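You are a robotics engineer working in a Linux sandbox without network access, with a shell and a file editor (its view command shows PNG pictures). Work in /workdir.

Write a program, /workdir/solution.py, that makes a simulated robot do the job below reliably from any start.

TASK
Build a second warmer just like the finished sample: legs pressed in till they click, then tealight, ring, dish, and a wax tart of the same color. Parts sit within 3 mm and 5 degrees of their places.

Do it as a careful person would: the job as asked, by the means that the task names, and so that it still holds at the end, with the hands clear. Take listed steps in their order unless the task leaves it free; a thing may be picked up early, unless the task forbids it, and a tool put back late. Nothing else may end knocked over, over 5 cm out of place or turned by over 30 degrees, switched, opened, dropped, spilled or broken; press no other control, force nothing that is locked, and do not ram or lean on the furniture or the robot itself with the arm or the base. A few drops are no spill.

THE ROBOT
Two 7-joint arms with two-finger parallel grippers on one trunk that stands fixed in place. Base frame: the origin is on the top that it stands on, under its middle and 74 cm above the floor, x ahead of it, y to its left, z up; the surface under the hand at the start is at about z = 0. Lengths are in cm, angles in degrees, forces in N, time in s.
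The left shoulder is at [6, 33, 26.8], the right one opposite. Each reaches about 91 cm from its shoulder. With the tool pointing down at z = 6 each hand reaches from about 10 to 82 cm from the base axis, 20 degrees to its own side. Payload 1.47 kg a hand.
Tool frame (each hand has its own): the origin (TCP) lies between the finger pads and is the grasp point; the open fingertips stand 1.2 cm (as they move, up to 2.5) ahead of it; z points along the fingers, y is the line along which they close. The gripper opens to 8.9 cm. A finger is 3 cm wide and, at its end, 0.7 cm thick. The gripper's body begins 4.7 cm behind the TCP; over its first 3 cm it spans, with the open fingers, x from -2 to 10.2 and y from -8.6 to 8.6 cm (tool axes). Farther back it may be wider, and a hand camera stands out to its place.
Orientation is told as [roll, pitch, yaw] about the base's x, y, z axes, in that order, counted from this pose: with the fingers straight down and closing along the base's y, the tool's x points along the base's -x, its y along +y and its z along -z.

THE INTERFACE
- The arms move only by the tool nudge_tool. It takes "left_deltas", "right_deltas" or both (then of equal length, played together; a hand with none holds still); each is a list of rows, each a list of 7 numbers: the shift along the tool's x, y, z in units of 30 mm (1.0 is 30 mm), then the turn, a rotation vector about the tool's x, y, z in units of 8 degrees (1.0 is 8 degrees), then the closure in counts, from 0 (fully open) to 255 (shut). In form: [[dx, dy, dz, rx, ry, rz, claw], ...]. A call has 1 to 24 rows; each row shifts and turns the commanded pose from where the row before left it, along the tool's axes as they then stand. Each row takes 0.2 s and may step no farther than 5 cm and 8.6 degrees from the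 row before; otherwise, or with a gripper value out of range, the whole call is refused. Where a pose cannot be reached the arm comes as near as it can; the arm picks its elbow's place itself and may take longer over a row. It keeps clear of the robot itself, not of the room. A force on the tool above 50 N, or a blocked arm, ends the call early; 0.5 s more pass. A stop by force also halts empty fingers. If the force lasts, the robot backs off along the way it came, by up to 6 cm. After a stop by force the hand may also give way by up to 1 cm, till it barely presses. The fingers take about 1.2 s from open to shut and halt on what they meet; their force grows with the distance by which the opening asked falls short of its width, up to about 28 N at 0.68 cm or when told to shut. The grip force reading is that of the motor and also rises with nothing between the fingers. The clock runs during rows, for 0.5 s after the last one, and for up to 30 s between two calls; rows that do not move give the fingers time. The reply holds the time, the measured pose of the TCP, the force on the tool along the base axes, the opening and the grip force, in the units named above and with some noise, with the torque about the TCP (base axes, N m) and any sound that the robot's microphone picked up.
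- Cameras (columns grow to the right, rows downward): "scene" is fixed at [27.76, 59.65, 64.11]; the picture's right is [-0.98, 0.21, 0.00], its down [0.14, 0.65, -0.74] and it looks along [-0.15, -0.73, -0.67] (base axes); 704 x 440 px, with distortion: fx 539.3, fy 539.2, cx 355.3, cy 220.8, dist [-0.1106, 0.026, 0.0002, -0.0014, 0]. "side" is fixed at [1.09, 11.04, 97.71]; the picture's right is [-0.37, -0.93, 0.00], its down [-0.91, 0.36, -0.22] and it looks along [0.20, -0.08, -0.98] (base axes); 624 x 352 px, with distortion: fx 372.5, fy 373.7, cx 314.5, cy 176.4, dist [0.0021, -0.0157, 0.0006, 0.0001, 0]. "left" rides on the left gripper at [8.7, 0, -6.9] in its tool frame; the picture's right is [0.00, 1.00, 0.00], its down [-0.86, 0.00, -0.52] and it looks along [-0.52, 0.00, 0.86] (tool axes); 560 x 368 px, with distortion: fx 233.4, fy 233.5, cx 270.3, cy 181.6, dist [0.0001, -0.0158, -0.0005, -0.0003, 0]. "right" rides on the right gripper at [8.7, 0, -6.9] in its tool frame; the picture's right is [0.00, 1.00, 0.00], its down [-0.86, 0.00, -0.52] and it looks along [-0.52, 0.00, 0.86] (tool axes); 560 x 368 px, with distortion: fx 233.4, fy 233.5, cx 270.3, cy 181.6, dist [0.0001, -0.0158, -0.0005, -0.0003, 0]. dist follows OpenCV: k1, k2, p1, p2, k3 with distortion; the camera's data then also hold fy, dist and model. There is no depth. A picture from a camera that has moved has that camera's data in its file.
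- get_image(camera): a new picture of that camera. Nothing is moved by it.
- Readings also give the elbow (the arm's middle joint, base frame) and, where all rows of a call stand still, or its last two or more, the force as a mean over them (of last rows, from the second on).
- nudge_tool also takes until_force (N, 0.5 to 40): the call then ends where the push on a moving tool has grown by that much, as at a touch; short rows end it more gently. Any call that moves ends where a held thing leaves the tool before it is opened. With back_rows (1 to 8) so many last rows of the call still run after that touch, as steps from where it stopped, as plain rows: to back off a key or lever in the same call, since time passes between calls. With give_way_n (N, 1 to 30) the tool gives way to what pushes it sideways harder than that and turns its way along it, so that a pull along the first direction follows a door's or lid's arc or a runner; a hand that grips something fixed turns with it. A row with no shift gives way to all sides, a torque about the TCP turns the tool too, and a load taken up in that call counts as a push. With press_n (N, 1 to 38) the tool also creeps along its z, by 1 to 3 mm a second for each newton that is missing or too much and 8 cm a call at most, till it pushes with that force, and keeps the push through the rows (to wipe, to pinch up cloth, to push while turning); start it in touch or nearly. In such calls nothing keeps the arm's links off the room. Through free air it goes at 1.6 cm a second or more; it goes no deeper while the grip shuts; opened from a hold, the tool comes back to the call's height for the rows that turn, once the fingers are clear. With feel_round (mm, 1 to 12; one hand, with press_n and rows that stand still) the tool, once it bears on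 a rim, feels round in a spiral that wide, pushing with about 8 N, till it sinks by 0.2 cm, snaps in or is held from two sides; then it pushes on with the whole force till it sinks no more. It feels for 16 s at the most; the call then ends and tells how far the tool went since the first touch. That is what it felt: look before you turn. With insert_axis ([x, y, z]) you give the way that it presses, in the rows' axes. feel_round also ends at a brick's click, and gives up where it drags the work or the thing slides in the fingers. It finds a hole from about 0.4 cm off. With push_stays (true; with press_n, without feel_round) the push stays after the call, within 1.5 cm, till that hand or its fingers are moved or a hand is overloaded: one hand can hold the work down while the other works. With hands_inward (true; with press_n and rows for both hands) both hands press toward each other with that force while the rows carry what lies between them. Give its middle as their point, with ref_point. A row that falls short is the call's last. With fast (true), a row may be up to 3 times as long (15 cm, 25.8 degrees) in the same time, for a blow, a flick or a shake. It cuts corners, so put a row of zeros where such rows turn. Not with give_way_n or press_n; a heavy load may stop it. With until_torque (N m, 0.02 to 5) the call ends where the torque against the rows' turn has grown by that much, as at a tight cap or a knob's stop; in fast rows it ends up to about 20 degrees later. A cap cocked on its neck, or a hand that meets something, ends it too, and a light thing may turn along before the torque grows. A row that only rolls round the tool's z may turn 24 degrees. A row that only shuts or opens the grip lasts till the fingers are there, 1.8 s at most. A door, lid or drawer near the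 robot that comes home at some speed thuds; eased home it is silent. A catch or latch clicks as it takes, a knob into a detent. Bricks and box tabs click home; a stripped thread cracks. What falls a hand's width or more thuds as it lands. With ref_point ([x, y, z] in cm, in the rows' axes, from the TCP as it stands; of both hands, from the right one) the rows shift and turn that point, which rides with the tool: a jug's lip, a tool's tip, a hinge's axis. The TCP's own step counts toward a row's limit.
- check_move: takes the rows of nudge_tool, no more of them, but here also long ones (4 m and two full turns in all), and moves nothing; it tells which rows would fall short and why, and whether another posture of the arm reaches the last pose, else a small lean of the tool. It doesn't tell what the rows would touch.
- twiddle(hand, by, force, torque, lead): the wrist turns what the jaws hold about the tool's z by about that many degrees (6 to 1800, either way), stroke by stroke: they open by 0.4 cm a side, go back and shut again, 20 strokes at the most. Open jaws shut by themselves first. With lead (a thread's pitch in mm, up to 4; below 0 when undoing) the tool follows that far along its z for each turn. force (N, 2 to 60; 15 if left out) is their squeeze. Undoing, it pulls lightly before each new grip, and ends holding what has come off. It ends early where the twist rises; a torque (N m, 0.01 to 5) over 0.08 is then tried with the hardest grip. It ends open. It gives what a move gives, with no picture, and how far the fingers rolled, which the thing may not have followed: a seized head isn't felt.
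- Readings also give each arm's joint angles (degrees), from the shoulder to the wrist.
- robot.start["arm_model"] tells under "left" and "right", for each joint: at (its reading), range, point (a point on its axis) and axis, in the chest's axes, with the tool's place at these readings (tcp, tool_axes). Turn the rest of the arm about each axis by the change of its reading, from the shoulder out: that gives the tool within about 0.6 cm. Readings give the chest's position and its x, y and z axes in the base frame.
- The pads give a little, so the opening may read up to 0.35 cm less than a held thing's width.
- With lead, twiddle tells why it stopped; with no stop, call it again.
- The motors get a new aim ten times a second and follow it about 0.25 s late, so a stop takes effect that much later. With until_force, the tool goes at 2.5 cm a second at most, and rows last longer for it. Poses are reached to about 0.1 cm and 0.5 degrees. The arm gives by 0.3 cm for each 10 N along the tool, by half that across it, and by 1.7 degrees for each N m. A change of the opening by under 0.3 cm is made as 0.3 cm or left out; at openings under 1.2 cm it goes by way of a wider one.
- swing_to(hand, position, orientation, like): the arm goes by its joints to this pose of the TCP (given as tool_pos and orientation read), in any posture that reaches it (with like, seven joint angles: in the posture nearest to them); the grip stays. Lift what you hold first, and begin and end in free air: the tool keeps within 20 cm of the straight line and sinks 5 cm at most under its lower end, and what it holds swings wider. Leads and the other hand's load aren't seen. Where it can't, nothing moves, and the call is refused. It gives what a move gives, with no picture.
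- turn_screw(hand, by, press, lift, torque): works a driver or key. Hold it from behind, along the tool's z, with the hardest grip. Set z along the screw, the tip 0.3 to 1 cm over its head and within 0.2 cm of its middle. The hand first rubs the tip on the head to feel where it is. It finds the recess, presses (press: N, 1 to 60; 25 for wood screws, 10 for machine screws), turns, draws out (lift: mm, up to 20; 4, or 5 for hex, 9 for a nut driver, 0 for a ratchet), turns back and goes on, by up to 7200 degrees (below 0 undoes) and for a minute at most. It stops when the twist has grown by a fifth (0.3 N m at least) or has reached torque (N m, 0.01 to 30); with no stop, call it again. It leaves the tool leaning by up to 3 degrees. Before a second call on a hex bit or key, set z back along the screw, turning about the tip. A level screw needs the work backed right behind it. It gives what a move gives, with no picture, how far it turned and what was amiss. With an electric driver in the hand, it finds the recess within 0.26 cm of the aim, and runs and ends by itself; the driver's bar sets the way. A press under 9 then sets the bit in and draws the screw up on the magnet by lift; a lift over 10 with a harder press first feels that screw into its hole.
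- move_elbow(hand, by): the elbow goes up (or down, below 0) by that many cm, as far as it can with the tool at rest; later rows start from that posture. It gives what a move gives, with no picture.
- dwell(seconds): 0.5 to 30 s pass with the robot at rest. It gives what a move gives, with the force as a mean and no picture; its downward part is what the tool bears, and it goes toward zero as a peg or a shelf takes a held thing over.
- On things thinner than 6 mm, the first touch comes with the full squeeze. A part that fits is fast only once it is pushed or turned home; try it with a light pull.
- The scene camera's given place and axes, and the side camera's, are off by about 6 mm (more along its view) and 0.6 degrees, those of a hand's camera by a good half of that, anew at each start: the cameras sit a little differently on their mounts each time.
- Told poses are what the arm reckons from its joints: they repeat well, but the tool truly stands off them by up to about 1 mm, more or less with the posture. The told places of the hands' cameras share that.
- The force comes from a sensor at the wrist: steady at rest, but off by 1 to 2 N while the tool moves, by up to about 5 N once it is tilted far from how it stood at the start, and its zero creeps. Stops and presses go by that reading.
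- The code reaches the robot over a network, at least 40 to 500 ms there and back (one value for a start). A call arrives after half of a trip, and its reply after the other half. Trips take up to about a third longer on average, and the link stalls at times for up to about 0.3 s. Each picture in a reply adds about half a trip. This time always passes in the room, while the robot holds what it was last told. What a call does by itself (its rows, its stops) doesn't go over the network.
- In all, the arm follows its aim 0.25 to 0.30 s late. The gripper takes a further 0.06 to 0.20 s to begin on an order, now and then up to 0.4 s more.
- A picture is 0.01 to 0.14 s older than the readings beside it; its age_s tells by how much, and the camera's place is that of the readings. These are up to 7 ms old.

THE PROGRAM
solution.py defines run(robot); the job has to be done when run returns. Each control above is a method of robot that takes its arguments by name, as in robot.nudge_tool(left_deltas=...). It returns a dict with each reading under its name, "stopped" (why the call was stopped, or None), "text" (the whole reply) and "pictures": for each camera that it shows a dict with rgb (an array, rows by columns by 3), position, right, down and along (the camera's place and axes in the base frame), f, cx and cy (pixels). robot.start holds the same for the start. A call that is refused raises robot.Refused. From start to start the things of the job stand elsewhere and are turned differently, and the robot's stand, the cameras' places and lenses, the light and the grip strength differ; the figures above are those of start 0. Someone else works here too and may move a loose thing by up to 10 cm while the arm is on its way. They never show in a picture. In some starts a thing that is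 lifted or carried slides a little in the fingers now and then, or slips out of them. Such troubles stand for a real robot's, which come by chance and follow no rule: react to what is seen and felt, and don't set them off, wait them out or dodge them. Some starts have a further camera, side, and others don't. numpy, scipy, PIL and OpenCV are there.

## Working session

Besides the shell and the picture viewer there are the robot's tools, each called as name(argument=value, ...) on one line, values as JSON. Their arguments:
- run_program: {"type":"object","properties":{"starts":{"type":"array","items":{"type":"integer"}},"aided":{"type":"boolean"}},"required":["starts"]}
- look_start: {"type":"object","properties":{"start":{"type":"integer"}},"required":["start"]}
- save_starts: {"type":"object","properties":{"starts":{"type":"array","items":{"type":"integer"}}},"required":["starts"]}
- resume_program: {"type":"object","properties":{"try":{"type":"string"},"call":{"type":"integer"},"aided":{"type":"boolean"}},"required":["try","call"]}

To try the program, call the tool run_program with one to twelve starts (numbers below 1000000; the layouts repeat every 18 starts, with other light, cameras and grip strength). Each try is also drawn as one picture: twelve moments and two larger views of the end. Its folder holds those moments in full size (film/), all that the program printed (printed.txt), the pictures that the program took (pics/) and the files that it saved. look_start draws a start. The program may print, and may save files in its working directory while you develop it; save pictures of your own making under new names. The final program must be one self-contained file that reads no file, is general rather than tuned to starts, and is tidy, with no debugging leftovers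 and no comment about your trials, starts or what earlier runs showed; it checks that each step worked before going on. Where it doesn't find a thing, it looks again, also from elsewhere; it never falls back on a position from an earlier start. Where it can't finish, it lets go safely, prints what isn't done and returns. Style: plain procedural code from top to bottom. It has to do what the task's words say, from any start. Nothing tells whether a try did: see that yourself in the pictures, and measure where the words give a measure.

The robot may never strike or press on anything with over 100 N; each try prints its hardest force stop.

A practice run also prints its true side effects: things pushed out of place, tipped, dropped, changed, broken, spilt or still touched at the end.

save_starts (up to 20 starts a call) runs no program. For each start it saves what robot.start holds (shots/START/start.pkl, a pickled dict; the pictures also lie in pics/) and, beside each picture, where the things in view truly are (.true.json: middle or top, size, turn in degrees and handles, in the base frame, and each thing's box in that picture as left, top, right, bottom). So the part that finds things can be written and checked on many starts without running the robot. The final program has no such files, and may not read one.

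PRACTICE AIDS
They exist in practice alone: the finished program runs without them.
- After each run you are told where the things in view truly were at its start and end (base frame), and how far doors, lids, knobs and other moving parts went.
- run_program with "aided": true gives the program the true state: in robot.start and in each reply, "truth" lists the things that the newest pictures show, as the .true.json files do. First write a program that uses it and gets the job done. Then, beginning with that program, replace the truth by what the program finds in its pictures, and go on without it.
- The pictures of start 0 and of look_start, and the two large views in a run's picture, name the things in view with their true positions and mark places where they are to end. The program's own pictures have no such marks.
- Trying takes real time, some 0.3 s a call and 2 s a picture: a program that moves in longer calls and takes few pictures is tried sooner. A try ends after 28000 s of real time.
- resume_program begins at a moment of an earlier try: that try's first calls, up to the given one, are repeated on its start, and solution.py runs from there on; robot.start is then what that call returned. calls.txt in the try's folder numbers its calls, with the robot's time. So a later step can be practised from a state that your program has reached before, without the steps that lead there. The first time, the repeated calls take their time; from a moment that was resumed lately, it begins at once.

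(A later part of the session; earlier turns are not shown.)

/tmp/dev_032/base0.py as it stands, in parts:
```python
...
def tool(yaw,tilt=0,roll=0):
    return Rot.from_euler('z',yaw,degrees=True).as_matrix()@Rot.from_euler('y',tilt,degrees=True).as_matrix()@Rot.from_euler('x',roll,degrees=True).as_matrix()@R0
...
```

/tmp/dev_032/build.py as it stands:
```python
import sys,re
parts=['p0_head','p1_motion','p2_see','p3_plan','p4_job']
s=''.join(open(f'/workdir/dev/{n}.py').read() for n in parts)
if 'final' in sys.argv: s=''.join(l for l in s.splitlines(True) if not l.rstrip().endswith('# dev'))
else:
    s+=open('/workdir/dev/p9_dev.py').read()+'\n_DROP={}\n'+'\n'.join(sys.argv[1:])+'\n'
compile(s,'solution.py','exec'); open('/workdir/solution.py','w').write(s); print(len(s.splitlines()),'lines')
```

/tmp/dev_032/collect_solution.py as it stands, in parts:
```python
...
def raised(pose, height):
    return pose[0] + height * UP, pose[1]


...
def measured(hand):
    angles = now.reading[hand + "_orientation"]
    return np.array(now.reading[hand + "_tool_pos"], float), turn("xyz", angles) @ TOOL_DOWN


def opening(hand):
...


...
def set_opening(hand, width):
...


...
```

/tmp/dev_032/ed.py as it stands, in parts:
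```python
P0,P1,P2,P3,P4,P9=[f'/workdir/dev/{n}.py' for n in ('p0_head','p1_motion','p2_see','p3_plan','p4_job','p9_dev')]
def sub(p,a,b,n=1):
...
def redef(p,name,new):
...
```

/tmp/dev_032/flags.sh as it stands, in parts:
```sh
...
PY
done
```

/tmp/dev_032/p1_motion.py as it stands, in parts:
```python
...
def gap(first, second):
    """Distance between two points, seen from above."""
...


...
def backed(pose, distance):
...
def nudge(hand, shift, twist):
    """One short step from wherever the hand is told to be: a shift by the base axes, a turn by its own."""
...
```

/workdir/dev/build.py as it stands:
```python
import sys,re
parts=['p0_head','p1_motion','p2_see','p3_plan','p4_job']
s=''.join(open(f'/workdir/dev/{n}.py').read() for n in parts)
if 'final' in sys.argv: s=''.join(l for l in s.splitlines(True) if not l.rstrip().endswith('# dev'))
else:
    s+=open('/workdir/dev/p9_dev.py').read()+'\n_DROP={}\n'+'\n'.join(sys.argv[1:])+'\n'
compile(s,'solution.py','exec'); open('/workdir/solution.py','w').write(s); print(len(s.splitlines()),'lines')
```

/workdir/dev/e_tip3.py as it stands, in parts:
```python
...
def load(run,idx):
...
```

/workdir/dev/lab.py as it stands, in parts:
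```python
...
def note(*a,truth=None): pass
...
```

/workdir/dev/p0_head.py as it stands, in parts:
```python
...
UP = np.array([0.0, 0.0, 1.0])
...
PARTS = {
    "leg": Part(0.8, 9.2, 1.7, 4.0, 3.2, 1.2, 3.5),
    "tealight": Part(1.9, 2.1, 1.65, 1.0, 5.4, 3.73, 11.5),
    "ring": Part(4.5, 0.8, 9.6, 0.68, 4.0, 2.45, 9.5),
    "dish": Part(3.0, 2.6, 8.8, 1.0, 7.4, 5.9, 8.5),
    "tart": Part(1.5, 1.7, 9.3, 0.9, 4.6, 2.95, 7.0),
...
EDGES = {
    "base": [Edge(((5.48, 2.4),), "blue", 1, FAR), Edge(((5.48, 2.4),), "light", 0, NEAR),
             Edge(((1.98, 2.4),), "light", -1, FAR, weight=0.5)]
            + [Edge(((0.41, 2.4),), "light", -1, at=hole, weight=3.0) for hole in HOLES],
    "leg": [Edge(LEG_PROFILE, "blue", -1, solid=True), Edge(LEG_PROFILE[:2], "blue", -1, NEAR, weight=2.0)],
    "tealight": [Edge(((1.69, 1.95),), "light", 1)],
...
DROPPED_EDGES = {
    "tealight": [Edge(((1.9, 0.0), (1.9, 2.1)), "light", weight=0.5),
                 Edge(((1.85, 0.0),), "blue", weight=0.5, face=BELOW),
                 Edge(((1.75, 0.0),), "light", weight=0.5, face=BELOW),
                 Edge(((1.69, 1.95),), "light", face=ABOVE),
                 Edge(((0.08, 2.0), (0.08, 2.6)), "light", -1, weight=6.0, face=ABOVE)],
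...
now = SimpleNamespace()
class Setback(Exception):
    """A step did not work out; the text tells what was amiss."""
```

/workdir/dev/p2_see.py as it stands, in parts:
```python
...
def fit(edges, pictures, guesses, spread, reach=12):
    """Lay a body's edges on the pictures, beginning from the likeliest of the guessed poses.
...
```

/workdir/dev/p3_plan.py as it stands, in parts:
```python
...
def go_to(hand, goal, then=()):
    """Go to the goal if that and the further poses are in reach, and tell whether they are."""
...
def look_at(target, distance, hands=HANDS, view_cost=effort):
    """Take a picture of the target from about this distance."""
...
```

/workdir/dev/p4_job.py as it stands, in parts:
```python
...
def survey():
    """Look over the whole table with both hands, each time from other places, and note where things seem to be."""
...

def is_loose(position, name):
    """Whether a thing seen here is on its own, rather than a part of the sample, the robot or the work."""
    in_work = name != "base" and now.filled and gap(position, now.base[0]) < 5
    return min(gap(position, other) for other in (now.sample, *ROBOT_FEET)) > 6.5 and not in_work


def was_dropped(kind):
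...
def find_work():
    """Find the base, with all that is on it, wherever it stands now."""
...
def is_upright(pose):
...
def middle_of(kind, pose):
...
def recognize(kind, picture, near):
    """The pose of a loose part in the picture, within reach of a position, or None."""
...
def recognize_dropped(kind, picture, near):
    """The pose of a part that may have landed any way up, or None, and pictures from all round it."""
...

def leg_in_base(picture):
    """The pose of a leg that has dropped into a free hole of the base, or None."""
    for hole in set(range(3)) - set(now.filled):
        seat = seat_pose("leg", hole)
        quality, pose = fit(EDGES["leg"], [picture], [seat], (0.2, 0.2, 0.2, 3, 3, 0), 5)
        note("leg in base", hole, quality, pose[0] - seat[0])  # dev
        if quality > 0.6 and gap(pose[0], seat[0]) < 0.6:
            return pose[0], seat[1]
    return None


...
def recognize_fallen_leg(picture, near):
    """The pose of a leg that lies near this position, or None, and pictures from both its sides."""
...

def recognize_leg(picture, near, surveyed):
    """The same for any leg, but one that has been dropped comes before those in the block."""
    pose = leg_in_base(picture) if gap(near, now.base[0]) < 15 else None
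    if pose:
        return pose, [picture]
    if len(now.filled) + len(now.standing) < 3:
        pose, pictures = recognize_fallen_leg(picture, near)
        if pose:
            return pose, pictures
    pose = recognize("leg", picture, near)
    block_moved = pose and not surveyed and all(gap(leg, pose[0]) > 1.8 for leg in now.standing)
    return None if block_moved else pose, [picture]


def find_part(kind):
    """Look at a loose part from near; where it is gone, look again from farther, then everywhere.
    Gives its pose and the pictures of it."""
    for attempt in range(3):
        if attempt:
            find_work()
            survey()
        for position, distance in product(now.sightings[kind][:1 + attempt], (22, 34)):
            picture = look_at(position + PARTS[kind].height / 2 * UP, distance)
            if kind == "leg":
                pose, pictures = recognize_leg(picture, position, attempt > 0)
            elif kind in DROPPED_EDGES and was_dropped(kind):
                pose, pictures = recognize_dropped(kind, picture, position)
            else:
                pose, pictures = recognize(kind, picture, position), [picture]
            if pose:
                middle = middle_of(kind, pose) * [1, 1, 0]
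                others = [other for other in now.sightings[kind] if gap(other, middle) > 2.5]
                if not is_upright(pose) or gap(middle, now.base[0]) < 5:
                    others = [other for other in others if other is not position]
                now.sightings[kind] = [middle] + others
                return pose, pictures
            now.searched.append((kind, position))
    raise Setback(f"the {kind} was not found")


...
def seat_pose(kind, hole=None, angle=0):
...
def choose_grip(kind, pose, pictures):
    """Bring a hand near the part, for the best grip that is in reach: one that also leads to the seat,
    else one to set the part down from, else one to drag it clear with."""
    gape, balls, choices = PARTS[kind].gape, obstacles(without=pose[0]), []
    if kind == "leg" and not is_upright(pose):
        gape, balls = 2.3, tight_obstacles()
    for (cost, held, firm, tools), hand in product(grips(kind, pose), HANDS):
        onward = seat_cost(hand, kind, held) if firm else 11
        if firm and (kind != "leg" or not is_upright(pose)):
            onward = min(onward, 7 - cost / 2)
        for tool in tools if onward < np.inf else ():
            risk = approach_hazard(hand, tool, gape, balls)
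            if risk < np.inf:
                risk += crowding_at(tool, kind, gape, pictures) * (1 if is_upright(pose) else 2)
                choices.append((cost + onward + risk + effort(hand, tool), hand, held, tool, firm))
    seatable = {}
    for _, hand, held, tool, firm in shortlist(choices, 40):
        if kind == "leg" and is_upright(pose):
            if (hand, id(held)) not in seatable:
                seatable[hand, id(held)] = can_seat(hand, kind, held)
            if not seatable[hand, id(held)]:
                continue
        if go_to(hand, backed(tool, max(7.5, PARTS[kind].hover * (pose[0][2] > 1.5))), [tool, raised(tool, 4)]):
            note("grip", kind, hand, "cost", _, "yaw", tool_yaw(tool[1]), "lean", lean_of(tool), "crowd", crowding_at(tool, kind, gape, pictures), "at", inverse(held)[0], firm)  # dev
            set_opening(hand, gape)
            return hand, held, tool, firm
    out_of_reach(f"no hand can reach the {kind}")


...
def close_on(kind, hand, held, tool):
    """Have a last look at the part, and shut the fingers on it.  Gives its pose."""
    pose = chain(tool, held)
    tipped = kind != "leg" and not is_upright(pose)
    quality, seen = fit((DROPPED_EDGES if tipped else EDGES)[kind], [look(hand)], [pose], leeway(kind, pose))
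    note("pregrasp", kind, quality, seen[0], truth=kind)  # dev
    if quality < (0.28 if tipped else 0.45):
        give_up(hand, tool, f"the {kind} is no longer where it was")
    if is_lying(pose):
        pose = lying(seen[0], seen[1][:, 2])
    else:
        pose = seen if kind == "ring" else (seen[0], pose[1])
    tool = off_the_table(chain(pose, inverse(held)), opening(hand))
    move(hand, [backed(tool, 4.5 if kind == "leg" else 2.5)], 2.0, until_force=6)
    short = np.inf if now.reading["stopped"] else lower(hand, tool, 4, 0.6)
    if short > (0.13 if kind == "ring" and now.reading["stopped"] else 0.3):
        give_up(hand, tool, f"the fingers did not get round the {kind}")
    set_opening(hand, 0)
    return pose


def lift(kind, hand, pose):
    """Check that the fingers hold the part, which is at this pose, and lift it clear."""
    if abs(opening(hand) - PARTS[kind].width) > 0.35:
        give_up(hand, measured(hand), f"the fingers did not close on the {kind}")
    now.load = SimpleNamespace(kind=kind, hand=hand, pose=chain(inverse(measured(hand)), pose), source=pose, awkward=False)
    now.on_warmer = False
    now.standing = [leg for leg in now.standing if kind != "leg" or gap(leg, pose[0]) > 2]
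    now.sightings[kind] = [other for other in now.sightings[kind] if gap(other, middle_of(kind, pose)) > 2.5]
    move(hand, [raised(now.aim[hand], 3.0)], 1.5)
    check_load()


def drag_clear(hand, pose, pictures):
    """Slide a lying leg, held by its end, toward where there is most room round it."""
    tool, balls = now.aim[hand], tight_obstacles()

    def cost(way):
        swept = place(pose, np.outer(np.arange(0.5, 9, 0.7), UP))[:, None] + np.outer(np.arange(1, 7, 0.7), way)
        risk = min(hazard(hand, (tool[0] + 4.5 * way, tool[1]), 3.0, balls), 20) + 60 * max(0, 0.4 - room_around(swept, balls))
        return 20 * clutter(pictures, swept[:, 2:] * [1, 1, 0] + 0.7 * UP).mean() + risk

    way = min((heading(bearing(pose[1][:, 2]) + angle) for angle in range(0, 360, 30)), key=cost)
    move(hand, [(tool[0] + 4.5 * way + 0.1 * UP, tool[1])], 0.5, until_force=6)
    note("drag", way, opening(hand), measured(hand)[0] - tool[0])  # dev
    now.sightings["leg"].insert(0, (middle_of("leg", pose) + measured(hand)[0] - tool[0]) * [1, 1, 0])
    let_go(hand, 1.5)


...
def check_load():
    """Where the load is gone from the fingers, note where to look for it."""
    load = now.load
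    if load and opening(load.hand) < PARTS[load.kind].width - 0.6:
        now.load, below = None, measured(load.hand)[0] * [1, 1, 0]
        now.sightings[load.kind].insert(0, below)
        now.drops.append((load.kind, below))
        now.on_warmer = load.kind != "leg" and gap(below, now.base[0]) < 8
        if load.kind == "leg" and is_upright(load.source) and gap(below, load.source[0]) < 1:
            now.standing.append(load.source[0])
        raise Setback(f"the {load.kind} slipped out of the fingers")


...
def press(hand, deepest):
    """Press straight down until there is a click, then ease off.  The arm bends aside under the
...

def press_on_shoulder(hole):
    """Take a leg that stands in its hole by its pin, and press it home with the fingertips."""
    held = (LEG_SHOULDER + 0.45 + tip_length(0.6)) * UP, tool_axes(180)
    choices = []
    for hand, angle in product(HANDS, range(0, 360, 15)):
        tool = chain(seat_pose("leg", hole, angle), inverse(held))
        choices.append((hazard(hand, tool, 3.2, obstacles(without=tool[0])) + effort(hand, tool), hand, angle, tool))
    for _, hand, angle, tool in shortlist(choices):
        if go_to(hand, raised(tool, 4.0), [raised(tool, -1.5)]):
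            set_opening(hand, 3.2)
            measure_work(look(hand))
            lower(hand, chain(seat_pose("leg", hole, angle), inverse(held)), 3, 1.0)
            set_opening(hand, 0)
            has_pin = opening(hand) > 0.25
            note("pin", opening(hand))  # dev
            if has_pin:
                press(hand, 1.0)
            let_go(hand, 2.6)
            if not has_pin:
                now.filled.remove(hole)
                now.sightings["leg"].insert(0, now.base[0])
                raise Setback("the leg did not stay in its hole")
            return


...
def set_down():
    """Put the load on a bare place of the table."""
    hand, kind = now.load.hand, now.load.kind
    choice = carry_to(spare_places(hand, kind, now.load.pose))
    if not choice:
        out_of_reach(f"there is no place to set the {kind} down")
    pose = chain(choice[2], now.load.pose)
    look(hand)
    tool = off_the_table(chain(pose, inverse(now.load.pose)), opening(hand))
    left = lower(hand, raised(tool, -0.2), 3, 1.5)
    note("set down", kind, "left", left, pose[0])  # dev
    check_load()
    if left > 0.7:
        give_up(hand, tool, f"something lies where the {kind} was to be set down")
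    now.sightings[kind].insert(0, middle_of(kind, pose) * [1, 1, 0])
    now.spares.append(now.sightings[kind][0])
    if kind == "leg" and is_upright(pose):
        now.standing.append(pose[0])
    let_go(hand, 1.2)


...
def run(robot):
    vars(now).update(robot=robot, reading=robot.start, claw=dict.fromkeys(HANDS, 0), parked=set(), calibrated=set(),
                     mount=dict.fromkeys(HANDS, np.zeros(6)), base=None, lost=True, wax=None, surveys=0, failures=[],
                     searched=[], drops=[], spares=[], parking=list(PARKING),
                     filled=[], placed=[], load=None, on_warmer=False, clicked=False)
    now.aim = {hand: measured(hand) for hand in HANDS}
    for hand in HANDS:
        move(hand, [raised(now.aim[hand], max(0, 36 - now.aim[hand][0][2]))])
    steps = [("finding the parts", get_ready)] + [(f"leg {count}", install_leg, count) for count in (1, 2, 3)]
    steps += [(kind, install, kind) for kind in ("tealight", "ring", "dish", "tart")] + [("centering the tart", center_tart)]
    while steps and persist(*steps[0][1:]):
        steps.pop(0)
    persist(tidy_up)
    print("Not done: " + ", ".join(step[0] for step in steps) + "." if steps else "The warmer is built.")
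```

```bash
cd /workdir; cut -c1-190 runs/044_start37/log.txt | sed -n 5,75p; grep -n -B8 -A8 "did not close" runs/044_start41/log.txt | cut -c1-190; bash dev/flags.sh 044
```

```text
122 #16 calibrate right 0.94 [0.01 -0.48 -0.25 -0.01 0.00 -0.00] [18.30 2.11 0.00]  | err [-0.00 0.01 0.00] tilt 0 yaw 86
127 #17 recognize leg 0.93 [36.01 9.27 1.30]  | err [0.01 -0.03 -0.00] tilt 0 yaw 95
132 #17 grip leg right cost 0.18 yaw -135.00 lean 0.00 crowd 0.00 at [0.00 0.00 7.73] True 
133 #18 pregrasp leg 0.94 [36.06 9.27 1.30]  | err [0.06 -0.03 0.00] tilt 0 yaw 95
144 #18 PRINT Setback: the leg slipped out of the fingers. 
148 #19 leg in base 0 0.11 [-0.16 -0.11 0.18] 
148 #19 leg in base 1 0.00 [0.00 0.00 0.00] 
148 #19 leg in base 2 0.16 [-0.14 -0.14 0.20] 
148 #19 bar 0.79 99 [36.50 5.53 0.70] 
162 #21 bar 0.82 45 [33.10 6.33 0.70] 
162 #21 bar 0.88 27 [40.00 11.13 0.70] 
162 #21 fallen 0.27 0.32 0.37 0.26 0.39 0.96 [0.01 0.00 1.00] [35.89 9.38 5.96]  | err [0.09 -0.02 0.06] tilt 0 yaw 78
162 #21 recognize leg 0.94 [35.90 9.35 1.30]  | err [0.10 -0.05 -0.00] tilt 0 yaw 78
168 #22 leg in base 0 0.14 [-0.17 -0.06 0.13] 
168 #22 leg in base 1 0.00 [0.00 0.00 0.00] 
168 #22 leg in base 2 0.10 [-0.18 -0.04 0.12] 
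168 #22 bar 0.66 84 [35.60 7.03 0.70] 
181 #23 PRINT Setback: the right arm was stopped. 
189 #24 work 0.93 [18.32 2.10 -0.00] 86.64  | err [0.02 0.00 -0.00] tilt 0 yaw 86
192 #25 leg in base 0 0.00 [0.00 0.00 0.00] 
192 #25 leg in base 1 0.00 [0.00 0.00 0.00] 
192 #25 leg in base 2 0.09 [-0.11 -0.18 0.21] 
192 #25 bar 0.79 102 [36.50 6.13 0.70] 
203 #27 bar 0.96 36 [32.20 6.93 0.70] 
203 #27 bar 0.98 159 [40.30 7.83 0.70] 
203 #27 fallen 0.26 0.30 0.35 0.32 0.96 0.54 [-0.01 -0.00 1.00] [35.84 9.37 6.01]  | err [0.04 -0.03 0.11] tilt 0 yaw 78
203 #27 recognize leg 0.94 [35.89 9.32 1.30]  | err [0.09 -0.08 -0.00] tilt 0 yaw 78
208 #28 leg in base 0 0.15 [-0.12 -0.10 0.13] 
208 #28 leg in base 1 0.00 [0.00 0.00 0.00] 
208 #28 leg in base 2 0.00 [-0.01 -0.01 0.01] 
208 #28 bar 0.67 84 [35.60 7.03 0.70] 
218 #30 bar 0.99 21 [31.30 7.53 0.70] 
218 #30 bar 0.98 144 [40.00 6.33 0.70] 
218 #30 fallen 0.32 0.33 0.26 0.29 0.95 0.42 [0.00 0.00 1.00] [35.88 9.38 5.95]  | err [0.08 -0.02 0.05] tilt 0 yaw 78
218 #30 recognize leg 0.92 [35.86 9.34 1.30]  | err [0.06 -0.06 -0.00] tilt 0 yaw 78
222 #31 work 0.95 [18.30 2.12 -0.00] 86.69  | err [-0.00 0.02 -0.00] tilt 0 yaw 86
270 #39 survey [45.10 -2.20 0.00] [-0.05 0.42] standing 3 base 0.92 [19.  2.] leg 0.93 [40. 18.] tealight 0.96 [32. 29.] ring 0.93 [ 19. -16.] dish 0.92 [ 22. -31.] tart 0.88 [12. 22.] 
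279 #40 recognize leg 0.93 [40.39 18.39 1.30]  | err [0.19 -0.01 -0.00] tilt 0 yaw 94
283 #40 grip leg left cost 0.39 yaw -135.00 lean 0.00 crowd 0.00 at [0.00 0.00 7.73] True 
285 #41 pregrasp leg 0.94 [40.35 18.34 1.30]  | err [0.15 -0.06 0.00] tilt 0 yaw 94
300 #41 FORCED DROP leg [26.67 5.42 20.30] 
300 #41 DROP ended brass  [ 3.  15.1  0.7] tilt 92; 
300 #41 PRINT Setback: the leg slipped out of the fingers. 
308 #42 leg in base 0 0.00 [0.00 0.00 0.00] 
308 #42 leg in base 1 0.16 [-0.17 -0.02 0.15] 
308 #42 leg in base 2 0.12 [-0.08 0.19 0.07] 
308 #42 bar 0.41 168 [13.67 -9.98 0.70] 
323 #44 bar 0.18 120 [18.67 -18.78 0.70] 
323 #44 bar 0.19 120 [14.47 -17.58 0.70] 
323 #44 fallen None None 
323 #44 recognize leg 0.94 [35.98 9.44 1.30]  | err [0.18 0.04 -0.00] tilt 0 yaw 79
329 #44 grip leg left cost 0.46 yaw 60.00 lean 0.00 crowd 0.00 at [0.00 0.00 7.73] True 
330 #45 pregrasp leg 0.83 [36.04 9.38 1.30]  | err [0.24 -0.02 -0.00] tilt 0 yaw 79
342 #46 load leg 0.84 [0.03 -0.00 -0.17] in tool [0.00 -0.13 7.86] [21.32 0.08 5.05]  | err [0.12 0.08 -0.15] tilt 1 yaw 15
342 #46 work 0.94 [18.40 2.09 -0.01] 86.86  | err [0.20 -0.01 -0.01] tilt 0 yaw 86
349 #46 feel leg 0 0 left -0.03 True off [-0.04 0.03] 
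353 #46 press 5 [0.13 0.07 -0.17] F [1.90 3.20 16.10] True 
360 #47 leg in base 0 0.00 [0.00 0.00 0.00] 
360 #47 leg in base 1 0.14 [0.29 0.58 -0.15] 
360 #47 bar 0.41 168 [14.87 -10.28 0.70] 
376 #49 bar 0.20 90 [20.47 -19.08 0.70] 
376 #49 bar 0.24 114 [14.77 -18.18 0.70] 
376 #49 fallen None None 
376 #49 recognize leg 0.94 [38.20 13.91 1.30]  | err [0.10 0.11 -0.00] tilt 0 yaw 94
381 #49 grip leg left cost 0.04 yaw -210.00 lean 0.00 crowd 0.00 at [0.00 0.00 7.73] True 
382 #50 pregrasp leg 0.86 [38.24 13.88 1.30]  | err [0.14 0.08 0.00] tilt 0 yaw 94
395 #50 PRINT Setback: the leg slipped out of the fingers. 
402 #51 leg in base 0 0.93 [0.11 0.02 -0.03] 
405 #51 grip leg left cost 0.09 yaw -243.14 lean 0.00 crowd 0.00 at [0.00 0.00 7.73] True 
406 #52 pregrasp leg 0.73 [18.77 5.75 1.65]  | err [0.07 0.05 -0.15] tilt 0 yaw 54
416 #53 load leg 0.84 [0.11 -0.01 0.09] in tool [0.08 -0.14 7.65] [18.69 5.69 5.28]  | err [0.09 -0.01 -0.12] tilt 1 yaw 53
71-553 #46 recognize tart 0.67 [17.81 -26.09 0.00]  | err [0.01 0.01 -0.05] tilt 0 yaw 7
72-559 #46 grip tart right cost 8.88 yaw -150.00 lean 30.00 crowd 0.00 at [0.65 -0.00 3.09] True 
73-560 #47 pregrasp tart 0.60 [17.72 -26.13 0.00]  | err [-0.08 -0.03 -0.05] tilt 0 yaw 7
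74-575 #48 load tart 0.82 [-0.01 0.00 0.02] in tool [0.96 -0.00 2.99] [30.06 -20.06 7.01]  | err [0.06 -0.06 -0.04] tilt 0 yaw 67
75-582 #48 set down tart left 0.22 [30.00 -20.00 0.00] 
76-592 #49 recognize tart 0.82 [30.01 -19.96 0.00]  | err [0.01 -0.06 -0.05] tilt 0 yaw 67
77-597 #49 grip tart right cost 0.10 yaw -150.00 lean 0.00 crowd 0.00 at [0.00 0.00 3.31] True 
78-598 #50 pregrasp tart 0.79 [30.02 -19.94 0.00]  | err [0.02 -0.04 -0.05] tilt 0 yaw 67
79:607 #50 PRINT Setback: the fingers did not close on the tart. 
80-614 #51 recognize tart 0.84 [39.29 -22.63 0.00]  | err [0.09 -0.03 -0.05] tilt 0 yaw 74
81-620 #51 grip tart right cost 1.50 yaw -180.00 lean 0.00 crowd 0.00 at [0.00 0.00 3.31] True 
82-621 #52 pregrasp tart 0.79 [39.22 -22.67 0.00]  | err [0.02 -0.07 -0.05] tilt 0 yaw 74
83-634 #53 load tart 0.71 [-0.00 -0.07 -0.09] in tool [-0.02 0.04 3.39] [34.30 -32.84 16.27]  | err [0.00 -0.04 -0.08] tilt 0 yaw 82
84-634 #53 work 0.75 [34.27 -32.81 0.04] 37.92  | err [-0.03 -0.11 0.04] tilt 0 yaw 37
85-642 #53 feel tart 0 0 left -0.09 True off [0.05 -0.06] 
86-650 #54 work 0.82 [34.27 -32.80 -0.07] 37.12  | err [-0.03 -0.10 -0.07] tilt 0 yaw 37
87-650 #54 seated tart 0.82 [-0.10 -0.00 0.02] 2.05 [34.17 -32.81 9.25]  | err [-0.03 -0.11 -0.10] tilt 0 yaw 83
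044_start33 q6min 20 q5max 89 elmin 23 blocked 0 short 39 extra feels 0 surveys 1 setdowns 2 press [16.8, 18.1, 24.4, 15.3] center ['0.14', '0.06']
044_start34 q6min 26 q5max 61 elmin 30 blocked 0 short 0 extra feels 4 surveys 1 setdowns 0 press [19.0, 19.7, 21.2] center ['0.17', '0.12']
044_start35 q6min 38 q5max 84 elmin 26 blocked 0 short 6 extra feels 0 surveys 15 setdowns 1 press [16.4, 26.5] center ['tart.']
044_start36 q6min 24 q5max 76 elmin 22 blocked 0 short 18 extra feels 5 surveys 1 setdowns 3 press [20.3, 19.2, 26.7, 13.8] center ['0.07']
044_start37 q6min 23 q5max 70 elmin 34 blocked 0 short 16 extra feels 8 surveys 2 setdowns 2 press [16.1, 16.5, 18.3] center ['0.04']
044_start39 q6min 0 q5max 58 elmin 41 blocked 0 short 11 extra feels 0 surveys 1 setdowns 1 press [19.2, 22.4, 22.2] center ['0.05']
044_start40 q6min 14 q5max 58 elmin 31 blocked 0 short 36 extra feels 0 surveys 1 setdowns 1 press [11.7, 14.5, 23.0] center ['0.22', '0.11']
044_start41 q6min 24 q5max 73 elmin 39 blocked 0 short 1 extra feels 0 surveys 1 setdowns 1 press [19.4, 21.9, 27.5, 12.4] center ['0.09']
```

```bash
cd /workdir; awk '$1>137 && $1<190' runs/044_start37/moves.txt | cut -c1-250
```

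```text
137.6 right 7 {'until_force': 5} [36.08, 9.22, 9.59] [0.0, -0.2, -134.9] F [0.0, 0.0, 0.0] w 3.28 q56 31 51 el 51  
139.4 right 6 {'until_force': 4} [36.0, 9.3, 9.09] [0.0, -0.1, -134.9] F [0.1, 0.0, -0.1] w 3.28 q56 32 51 el 50  
140.8 right 1 {} [36.0, 9.29, 9.07] [0.0, -0.1, -134.9] F [0.0, 0.1, -0.1] w 1.16 q56 32 51 el 50  
142.1 right 3 {} [36.02, 9.26, 12.05] [0.0, -0.1, -134.9] F [0.2, 0.2, -0.8] w 1.16 q56 28 54 el 51  
142.1 check right 5 [18.4  5.7  8.7] -108.4 [20, 20, 13, 13, 9] every row is in reach
143.7 right 7 {} [28.5, 7.73, 20.4] [-0.2, -0.1, -123.5] F [0.3, -0.1, 0.0] w 0.0 q56 2 59 el 56  stopped in row 4 (right hand): the held thing left the tool; the commanded pose is now the measured one
145.1 right 1 {} [28.48, 7.73, 20.43] [-0.2, -0.2, -123.6] F [0.0, 0.2, -0.2] w 3.2 q56 2 59 el 56  
145.1 check right 1 [28.5  7.7 28. ] -123.5 [28] every row is in reach
145.1 check right 3 [29.8 10.  16.5] -120.0 [20, 17, 17] every row is in reach
147.1 right 3 {} [29.83, 10.13, 16.55] [-0.1, -0.1, -120.1] F [0.1, -0.1, -0.2] w 3.2 q56 19 56 el 54  
147.9 right 1 {'until_force': 7} [29.83, 10.09, 16.56] [-0.1, 0.1, -120.1] F [0.1, -0.1, -0.2] w 3.2 q56 19 56 el 54  
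147.9 check right 1 [29.8 10.1 28. ] -120.0 [28] every row is in reach
147.9 check right 3 [38.9  9.6 16.1] -120.0 [20, 20, 16] every row is in reach
150.3 right 4 {} [38.83, 9.62, 19.94] [0.0, -0.1, -119.9] F [0.1, -0.1, -0.2] w 3.2 q56 24 66 el 52  
152.5 right 1 {'until_force': 7} [38.89, 9.62, 16.05] [0.1, 0.0, -120.0] F [0.0, 0.0, 0.0] w 3.2 q56 28 61 el 51  
152.5 check right 4 [34.9  5.5 10.9] 0.0 [20, 20, 20, 11] every row is in reach
157.4 right 17 {} [34.83, 5.47, 19.99] [-0.2, -0.3, 0.0] F [-0.1, 0.1, 0.1] w 3.2 q56 5 59 el 56  
161.6 right 3 {'until_force': 7} [34.86, 5.49, 10.89] [-0.3, -0.2, -0.2] F [0.0, 0.1, 0.0] w 3.2 q56 15 46 el 54  
161.6 check right 4 [32.9 15.4 26.8] -120.0 [20, 20, 27, 27] every row is in reach
167.1 right 19 {} [32.93, 15.39, 26.88] [0.0, 0.3, -119.9] F [0.0, -0.1, -0.3] w 3.2 q56 22 77 el 52  
168.0 right 1 {'until_force': 7} [32.92, 15.37, 26.88] [0.0, 0.3, -120.2] F [0.0, 0.2, -0.1] w 3.2 q56 22 77 el 52  
168.0 check right 3 [39.7  9.4 16.1] -150.0 [27, 20, 16] every row is in reach
170.5 right 5 {} [39.66, 9.39, 20.0] [-0.2, -0.2, -150.2] F [-0.3, 0.3, -0.3] w 3.2 q56 28 68 el 51  
172.7 right 1 {'until_force': 7} [39.69, 9.45, 16.01] [-0.1, -0.2, -150.1] F [0.2, 0.1, 0.0] w 3.2 q56 32 63 el 50  
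172.7 check right 5 [34.   7.  10.9] 0.0 [20, 20, 20, 16, 11] every row is in reach
178.6 right 22 {} [34.01, 6.95, 15.97] [-0.1, -0.2, 0.0] F [-0.1, -0.1, 0.1] w 3.2 q56 10 54 el 55  
181.4 right 2 {'until_force': 7} [33.99, 7.07, 11.71] [0.0, -0.2, 0.1] F [0.0, -0.4, 1.9] w 3.2 q56 14 47 el 54  stopped in row 2 (right hand): the force on the tool changed by as much as was asked; the commanded pose now lies on the row's line, as f
182.5 right 1 {} [33.98, 7.01, 11.67] [0.0, -0.2, 0.1] F [0.1, 0.0, 0.0] w 4.0 q56 14 47 el 54  
183.9 right 4 {} [33.92, 7.01, 16.69] [0.0, -0.3, 0.1] F [0.0, -0.1, -0.2] w 4.0 q56 9 54 el 55  
183.9 check right 4 [19.5  6.7 18.4] -105.0 [17, 18, 18, 18] every row is in reach
188.2 right 15 {} [19.48, 6.65, 18.41] [0.0, 0.2, -105.1] F [0.0, 0.0, -0.2] w 4.0 q56 -7 55 el 56  
189.0 right 1 {'until_force': 7} [19.52, 6.65, 18.39] [-0.1, 0.1, -105.0] F [0.1, -0.1, -0.2] w 4.0 q56 -7 55 el 56  
189.0 check right 1 [19.5  6.7 28. ] -105.0 [28] every row is in reach
189.0 check right 3 [29.8 10.  16.5] -120.0 [18, 17, 17] every row is in reach
```

```bash
cd /workdir; rm -rf dev_bak_044; cp -r dev dev_bak_044; cat > /tmp/e1.py <<'EOF'
import sys; sys.path.insert(0,'/workdir/dev')
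from ed import *
redef(P4,'leg_in_base','''
def leg_stands_at(picture, pose):
    quality, seen = fit(EDGES["leg"], [picture], [pose], (0.2, 0.2, 0.2, 3, 3, 0), 5)
    note("leg stands", quality, seen[0] - pose[0], pose[0])  # dev
    return quality > 0.6 and gap(seen[0], pose[0]) < 0.6
''')
redef(P4,'recognize_leg','''
def recognize_leg(picture, near, surveyed):
    """The same for any leg, but one that has been dropped comes before those in the block.
    One that has dropped into a hole of the base stays there, to be pressed home."""
    for hole in set(range(3)) - set(now.filled) if gap(near, now.base[0]) < 15 else ():
        if leg_stands_at(picture, seat_pose("leg", hole)):
            now.filled.append(hole)
            now.clicked = False
            raise Setback("the leg has dropped into a hole of the base")
    if len(now.filled) + len(now.standing) < 3:
        if now.vacated and leg_stands_at(picture, now.vacated):
            now.standing.append(now.vacated[0])
            return now.vacated, [picture]
        pose, pictures = recognize_fallen_leg(picture, near)
        if pose:
            return pose, pictures
    pose = recognize("leg", picture, near)
    block_moved = pose and not surveyed and all(gap(leg, pose[0]) > 1.8 for leg in now.standing)
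    return None if block_moved else pose, [picture]
''')
redef(P4,'find_part','''
def find_part(kind):
    """Look at a loose part from near; where it is gone, look again from farther, then everywhere.
    Gives its pose and the pictures of it."""
    for attempt in range(3):
        if attempt:
            find_work()
            survey()
        for position, distance in product(now.sightings[kind][:1 + attempt], (22, 34)):
            picture = look_at(position + PARTS[kind].height / 2 * UP, distance)
            forget(kind, position)
            if kind == "leg":
                pose, pictures = recognize_leg(picture, position, attempt > 0)
            elif kind in DROPPED_EDGES and was_dropped(kind):
                pose, pictures = recognize_dropped(kind, picture, position)
            else:
                pose, pictures = recognize(kind, picture, position), [picture]
            if pose:
                expect(kind, middle_of(kind, pose))
                return pose, pictures
            now.searched.append((kind, position))
    raise Setback(f"the {kind} was not found")
''')
sub(P4,'''def is_loose(position, name):''','''def forget(kind, position):
    now.sightings[kind] = [other for other in now.sightings[kind] if gap(other, position) > 2.5]


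def expect(kind, position):
    """Make this the first place at which a part of this kind is looked for."""
    forget(kind, position)
    now.sightings[kind].insert(0, position * [1, 1, 0])


def is_loose(position, name):''')
sub(P4,'''    now.standing = [leg for leg in now.standing if kind != "leg" or gap(leg, pose[0]) > 2]
    now.sightings[kind] = [other for other in now.sightings[kind] if gap(other, middle_of(kind, pose)) > 2.5]
''','''    if kind == "leg" and is_upright(pose):
        now.standing, now.vacated = [leg for leg in now.standing if gap(leg, pose[0]) > 2], pose
    forget(kind, middle_of(kind, pose))
''')
sub(P4,'''    now.sightings["leg"].insert(0, (middle_of("leg", pose) + measured(hand)[0] - tool[0]) * [1, 1, 0])
''','''    forget("leg", middle_of("leg", pose))
    expect("leg", middle_of("leg", pose) + measured(hand)[0] - tool[0])
''')
sub(P4,'''        now.load, below = None, measured(load.hand)[0] * [1, 1, 0]
        now.sightings[load.kind].insert(0, below)
''','''        now.load, below = None, measured(load.hand)[0]
        expect(load.kind, below)
''')
sub(P4,'''        if load.kind == "leg" and is_upright(load.source) and gap(below, load.source[0]) < 1:
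            now.standing.append(load.source[0])
''','')
sub(P4,'''                now.sightings["leg"].insert(0, now.base[0])
''','''                expect("leg", now.base[0])
''')
sub(P4,'''    now.sightings[kind].insert(0, middle_of(kind, pose) * [1, 1, 0])
    now.spares.append(now.sightings[kind][0])
''','''    expect(kind, middle_of(kind, pose))
    now.spares.append(middle_of(kind, pose))
''')
sub(P4,'''        if go_to(hand, backed(tool, max(7.5, PARTS[kind].hover * (pose[0][2] > 1.5))), [tool, raised(tool, 4)]):''','''        if go_to(hand, backed(tool, 7.5), [tool, raised(tool, 4)]):''')
sub(P4,'''            set_opening(hand, 0)
            has_pin = opening(hand) > 0.25
            note("pin", opening(hand))  # dev
            if has_pin:
                press(hand, 1.0)
''','''            at_rest = now.reading[hand + "_ft_force"][2]
            set_opening(hand, 0)
            has_pin = opening(hand) > 0.25
            note("pin", opening(hand))  # dev
            if has_pin:
                press(hand, 1.0)
                now.clicked = now.clicked or withstands_pull(hand, at_rest)
''')
sub(P4,'''def press_on_shoulder(hole):''','''def withstands_pull(hand, at_rest):
    """Whether the leg in the fingers is home already: a light pull then takes up the weight of the base."""
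    nudge(hand, 0.45 * UP, np.zeros(3))
    pull = at_rest - now.reading[hand + "_ft_force"][2]
    nudge(hand, -0.45 * UP, np.zeros(3))
    note("pull", pull, now.reading[hand + "_ft_force"][2] - at_rest)  # dev
    return pull > 2.5


def press_on_shoulder(hole):''')
sub(P4,"filled=[], placed=[], load=None,","filled=[], placed=[], vacated=None, load=None,")
EOF
python3 /tmp/e1.py; python3 dev/build.py "_DROP={'leg':(0.7,2,3,30)}"; grep -n "sightings" dev/p4_job.py; cat dev/x_resume.py
```

```text
1887 lines
30:    now.sightings = {name: likeliest(name, spots) for name, spots in found.items()}
31:    now.base = now.base or (now.sightings["base"][0], np.eye(3))
32:    now.bulk = map_bulky_things(now.overview, [now.sample, now.base[0], *now.sightings["base"][:1], *ROBOT_FEET])
47:    now.sightings[kind] = [other for other in now.sightings[kind] if gap(other, position) > 2.5]
53:    now.sightings[kind].insert(0, position * [1, 1, 0])
106:        for position in [now.base[0]] + now.sightings["base"][:2] * (attempt > 1):
270:        for position, distance in product(now.sightings[kind][:1 + attempt], (22, 34)):
773:        now.sightings[kind].append(now.base[0])
def _restore(run,i,**more):
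    D=pickle.load(open(f'/workdir/runs/{run}/data.pkl','rb'))
    for d in D[:i+1]: now.mount[d['hand']]=d['mount']
    d=D[i]; now.base=d['base']; now.filled=list(d['filled']); now.placed=list(d['placed']); now.wax=d['wax']; now.calibrated=set(HANDS)
    now.sample=np.array([99.,99,0]); now.standing=[]; now.bulk=np.full((300,520),20.); vars(now).update(more)
def get_ready():
    if not now.base: _RESTORE()
    survey(); find_work()
_il=install_leg; _in=install
def install_leg(n):
    if len(now.filled)<n: _il(n)
def install(kind):
    if kind not in now.placed: _in(kind)
```

run_program(starts=[35,37,34,39,40,41], aided=true)

```text
start 35: the program ran to its end; ended at 388 s after 253 calls; force stops 0; side effects: none; picture: runs/045_start35/film.png
truly, at the start (base frame, cm): warmer base middle [28.4, -33.0, 1.2], turned -178.0 degrees; tall tealight middle [14.5, -17.5, 1.1], turned -173.0 degrees; warmer ring middle [62.5, -52.3, 0.4], turned 156.0 degrees; warmer dish middle [38.2, -52.1, 1.3], turned -168.0 degrees; pink wax tart middle [29.9, 3.1, 0.9], turned 136.0 degrees; brass leg middle [29.6, -16.0, 5.9], turned -39.0 degrees; brass leg middle [33.5, -19.2, 5.9], turned -39.0 degrees; brass leg middle [37.4, -22.3, 5.9], turned -39.0 degrees; sample warmer middle [50.9, -15.6, 7.7], turned -45.0 degrees; leg block middle [33.5, -19.2, 1.0], turned -39.0 degrees; ring rest middle [48.4, -39.3, 0.5], turned -45.0 degrees; carousel turntable middle [77.8, -2.8, 10.3], turned 135.0 degrees; green wax tart middle [60.8, -41.0, 0.9], turned -45.0 degrees; teal party t-shirt middle [48.3, 31.4, 0.2], its own corners (two of the hem, then the upper outer ends) [[53.0, 59.5, 0.2], [76.5, 36.0, 0.2], [58.1, 5.4, 0.3], [22.4, 41.1, 0.3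]], the middle of its top edge [34.0, 17.0, 0.2], 100% lying open
truly, at the end (base frame, cm): warmer base middle [28.4, -33.0, 1.2], turned -178.0 degrees; tall tealight middle [14.5, -17.5, 1.1], turned -173.0 degrees; warmer ring middle [62.5, -52.3, 0.4], turned 156.0 degrees; warmer dish middle [38.2, -52.1, 1.3], turned -168.0 degrees; pink wax tart middle [29.9, 3.1, 0.9], turned 136.0 degrees; brass leg middle [29.6, -16.0, 5.9], turned -39.0 degrees; brass leg middle [33.5, -19.2, 5.9], turned -39.0 degrees; brass leg middle [33.1, -29.3, 0.7], turned -134.0 degrees
Setback: the leg slipped out of the fingers.
Setback: no hand can reach the leg.
Setback: no hand can reach the leg.
Setback: no hand can reach the leg.
Setback: no hand can reach the leg.
Setback: no hand can reach the leg.
Setback: no hand can reach the leg.
Setback: no hand can reach the leg.
Not done: leg 1, leg 2, leg 3, tealight, ring, dish, tart, centering the tart.

start 37: the program ran to its end; ended at 858 s after 624 calls; force stops 0; side effects: none; picture: runs/045_start37/film.png
truly, at the start (base frame, cm): warmer base middle [18.3, 2.1, 1.2], turned -124.0 degrees; tall tealight middle [32.1, 29.4, 1.1], turned -25.0 degrees; warmer ring middle [18.7, -15.7, 1.4], turned 92.0 degrees; warmer dish middle [21.6, -31.1, 1.3], turned -26.0 degrees; pink wax tart middle [11.8, 22.4, 0.9], turned 76.0 degrees; brass leg middle [40.3, 18.3, 5.9], turned -115.0 degrees; brass leg middle [38.2, 13.8, 5.9], turned -115.0 degrees; brass leg middle [36.0, 9.3, 5.9], turned -115.0 degrees; sample warmer middle [45.0, -2.0, 7.7], turned -90.0 degrees; leg block middle [38.2, 13.8, 1.0], turned -115.0 degrees; green wax tart middle [34.0, -27.0, 0.9], turned -90.0 degrees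; ring rest middle [21.3, -16.6, 0.5], turned -90.0 degrees; leaflet middle [55.6, -40.0, 13.3], turned 90.0 degrees; carousel turntable middle [73.0, -12.0, 10.3], turned 90.0 degrees
truly, at the end (base frame, cm): warmer base middle [18.3, 2.1, 1.2], turned -123.0 degrees; tall tealight middle [32.1, 29.4, 1.1], turned -25.0 degrees; warmer ring middle [18.7, -15.7, 1.4], turned 92.0 degrees; warmer dish middle [21.6, -31.1, 1.3], turned -26.0 degrees; pink wax tart middle [11.8, 22.4, 0.9], turned 76.0 degrees; brass leg middle [21.3, 0.1, 6.3], turned -76.0 degrees; brass leg middle [5.3, 0.0, 0.7], turned -4.0 degrees; brass leg middle [18.5, 5.7, 6.3], turned -98.0 degrees
Setback: the leg slipped out of the fingers.
Setback: the leg has dropped into a hole of the base.
Setback: the leg slipped out of the fingers.
Setback: the leg slipped out of the fingers.
Setback: the leg slipped out of the fingers.
Setback: the leg has dropped into a hole of the base.
Setback: the leg slipped out of the fingers.
Setback: no hand can reach the leg.
Setback: no hand can reach the leg.
Setback: no hand can reach the leg.
Setback: no hand can reach the leg.
Setback: no hand can reach the leg.
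Setback: no hand can reach the leg.
Setback: no hand can reach the leg.
Not done: leg 3, tealight, ring, dish, tart, centering the tart.

start 34: the program ran to its end; ended at 521 s after 386 calls; force stops 0; side effects: none; picture: runs/045_start34/film.png
truly, at the start (base frame, cm): warmer base middle [16.9, -11.5, 1.2], turned -58.0 degrees; tall tealight middle [24.3, 11.5, 1.1], turned -87.0 degrees; warmer ring middle [24.9, -32.5, 1.4], turned 163.0 degrees; warmer dish middle [22.9, -53.0, 1.3], turned 150.0 degrees; pink wax tart middle [44.2, -2.5, 0.9], turned 167.0 degrees; brass leg middle [30.2, -2.2, 5.9], turned -82.0 degrees; brass leg middle [30.9, -7.2, 5.9], turned -82.0 degrees; brass leg middle [31.6, -12.1, 5.9], turned -82.0 degrees; leaflet middle [55.6, -55.0, 13.3], turned 90.0 degrees; green wax tart middle [34.0, -42.0, 0.9], turned -90.0 degrees; ring rest middle [21.9, -34.5, 0.5], turned -108.0 degrees; sample warmer middle [45.0, -17.0, 7.7], turned -90.0 degrees; leg block middle [30.9, -7.2, 1.0], turned -82.0 degrees; carousel turntable middle [73.0, -27.0, 10.3], turned 90.0 degrees; cream chime candle middle [74.0, -70.7, 5.8], turned 90.0 degrees
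truly, at the end (base frame, cm): warmer base middle [16.9, -11.5, 1.2], turned -58.0 degrees; tall tealight middle [16.9, -11.5, 2.7], turned -131.0 degrees; warmer ring middle [16.9, -11.5, 10.0], turned -178.0 degrees; warmer dish middle [16.9, -11.5, 10.1], turned -133.0 degrees; pink wax tart middle [16.8, -11.5, 10.2], turned 165.0 degrees; brass leg middle [17.0, -15.1, 6.3], turned -39.0 degrees; brass leg middle [13.7, -9.8, 6.3], turned -127.0 degrees; brass leg middle [19.9, -9.6, 6.3], turned -107.0 degrees
Setback: the leg slipped out of the fingers.
Setback: the leg has dropped into a hole of the base.
Setback: the tart slipped out of the fingers.
The warmer is built.

start 39: the program ran to its end; ended at 543 s after 412 calls; force stops 0; side effects: none; picture: runs/045_start39/film.png
truly, at the start (base frame, cm): warmer base middle [27.5, -9.9, 1.2], turned -90.0 degrees; tall tealight middle [12.2, -13.5, 1.1], turned 13.0 degrees; warmer ring middle [35.2, -26.4, 1.4], turned -135.0 degrees; warmer dish middle [6.5, -22.6, 1.3], turned -130.0 degrees; pink wax tart middle [20.5, 1.0, 0.9], turned -171.0 degrees; brass leg middle [37.5, 15.5, 5.9], turned -98.0 degrees; brass leg middle [36.8, 10.6, 5.9], turned -98.0 degrees; brass leg middle [36.1, 5.6, 5.9], turned -98.0 degrees; leg block middle [36.8, 10.6, 1.0], turned -98.0 degrees; sample warmer middle [45.0, -12.0, 7.7], turned -90.0 degrees; green wax tart middle [34.0, -37.0, 0.9], turned -90.0 degrees; ring rest middle [30.6, -26.0, 0.5], turned -108.0 degrees; leaflet middle [55.6, -50.0, 13.3], turned 90.0 degrees
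truly, at the end (base frame, cm): warmer base middle [27.4, -10.0, 1.2], turned -90.0 degrees; tall tealight middle [27.4, -10.0, 2.7], turned 59.0 degrees; warmer ring middle [27.5, -10.0, 10.0], turned -89.0 degrees; warmer dish middle [27.6, -10.0, 10.1], turned 49.0 degrees; pink wax tart middle [27.6, -9.9, 10.2], turned 113.0 degrees; brass leg middle [25.6, -6.9, 6.3], turned -41.0 degrees; brass leg middle [31.0, -9.9, 6.3], turned -105.0 degrees; brass leg middle [25.6, -13.1, 6.3], turned -121.0 degrees
Setback: the leg slipped out of the fingers.
Setback: the leg has dropped into a hole of the base.
Setback: the leg slipped out of the fingers.
Setback: the leg has dropped into a hole of the base.
The warmer is built.

start 40: the program ran to its end; ended at 568 s after 359 calls; force stops 0; side effects: none; picture: runs/045_start40/film.png
truly, at the start (base frame, cm): warmer base middle [45.2, -37.7, 1.2], turned -5.0 degrees; tall tealight middle [22.0, -43.9, 1.1], turned -139.0 degrees; warmer ring middle [41.5, -55.6, 0.4], turned 140.0 degrees; warmer dish middle [53.6, -70.4, 1.3], turned 140.0 degrees; pink wax tart middle [39.1, -6.9, 0.9], turned 101.0 degrees; brass leg middle [24.3, -20.1, 5.9], turned -41.0 degrees; brass leg middle [28.1, -23.3, 5.9], turned -41.0 degrees; brass leg middle [31.9, -26.6, 5.9], turned -41.0 degrees; ring rest middle [55.5, -46.3, 0.5], turned -45.0 degrees; sample warmer middle [58.0, -22.6, 7.7], turned -45.0 degrees; teal party t-shirt middle [55.4, 24.3, 0.2], its own corners (two of the hem, then the upper outer ends) [[60.0, 52.5, 0.2], [83.6, 28.9, 0.2], [65.1, -1.7, 0.3], [29.5, 34.0, 0.3]], the middle of its top edge [41.1, 10.0, 0.2], 100% lying open; leg block middle [28.1, -23.3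, 1.0], turned -41.0 degrees
truly, at the end (base frame, cm): warmer base middle [45.2, -37.6, 1.2], turned -5.0 degrees; tall tealight middle [45.2, -37.6, 2.7], turned -130.0 degrees; warmer ring middle [45.2, -37.6, 10.0], turned -125.0 degrees; warmer dish middle [45.3, -37.6, 10.1], turned 135.0 degrees; pink wax tart middle [45.3, -37.6, 10.2], turned 69.0 degrees; brass leg middle [45.5, -34.0, 6.3], turned -16.0 degrees; brass leg middle [48.2, -39.7, 6.3], turned -44.0 degrees; brass leg middle [41.9, -39.1, 6.3], turned -30.0 degrees
Setback: the leg slipped out of the fingers.
Setback: the leg has dropped into a hole of the base.
Setback: the fingers did not close on the tealight.
The warmer is built.

start 41: the program ran to its end; ended at 1950 s after 1387 calls; force stops 0; side effects: none; picture: runs/045_start41/film.png
truly, at the start (base frame, cm): warmer base middle [34.3, -32.7, 1.2], turned -53.0 degrees; tall tealight middle [15.3, -0.1, 1.1], turned 92.0 degrees; warmer ring middle [54.3, -61.9, 0.4], turned 153.0 degrees; warmer dish middle [41.7, -49.6, 1.3], turned 112.0 degrees; pink wax tart middle [17.8, -26.1, 0.9], turned 37.0 degrees; brass leg middle [22.9, -4.8, 5.9], turned -36.0 degrees; brass leg middle [26.9, -7.8, 5.9], turned -36.0 degrees; brass leg middle [31.0, -10.7, 5.9], turned -36.0 degrees; sample warmer middle [50.9, -15.6, 7.7], turned -45.0 degrees; leg block middle [26.9, -7.8, 1.0], turned -36.0 degrees; ring rest middle [48.4, -39.3, 0.5], turned -45.0 degrees; carousel turntable middle [77.8, -2.8, 10.3], turned 135.0 degrees; green wax tart middle [60.8, -41.0, 0.9], turned -45.0 degrees; teal party t-shirt middle [48.3, 31.4, 0.2], its own corners (two of the hem, then the upper outer ends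) [[53.0, 59.5, 0.2], [76.5, 36.0, 0.2], [58.1, 5.4, 0.3], [22.4, 41.1, 0.3]], the middle of its top edge [34.0, 17.0, 0.2], 100% lying open
truly, at the end (base frame, cm): warmer base middle [34.3, -32.7, 1.2], turned -53.0 degrees; tall tealight middle [15.3, -0.1, 1.1], turned 92.0 degrees; warmer ring middle [54.3, -61.9, 0.4], turned 153.0 degrees; warmer dish middle [41.7, -49.6, 1.3], turned 112.0 degrees; pink wax tart middle [17.8, -26.1, 0.9], turned 37.0 degrees; brass leg middle [34.7, -36.3, 6.3], turned -105.0 degrees; brass leg middle [29.0, -8.8, 2.7], turned 113.0 degrees; brass leg middle [31.0, -31.3, 6.3], turned -23.0 degrees
Setback: the leg slipped out of the fingers.
Setback: the leg slipped out of the fingers.
Setback: no hand can reach the leg.
Setback: the leg was not found.
Setback: the leg was not found.
Setback: the leg was not found.
Setback: the leg was not found.
Setback: the leg was not found.
Setback: the leg was not found.
Setback: the leg has dropped into a hole of the base.
Setback: the leg did not stay in its hole.
Not done: leg 3, tealight, ring, dish, tart, centering the tart.
```

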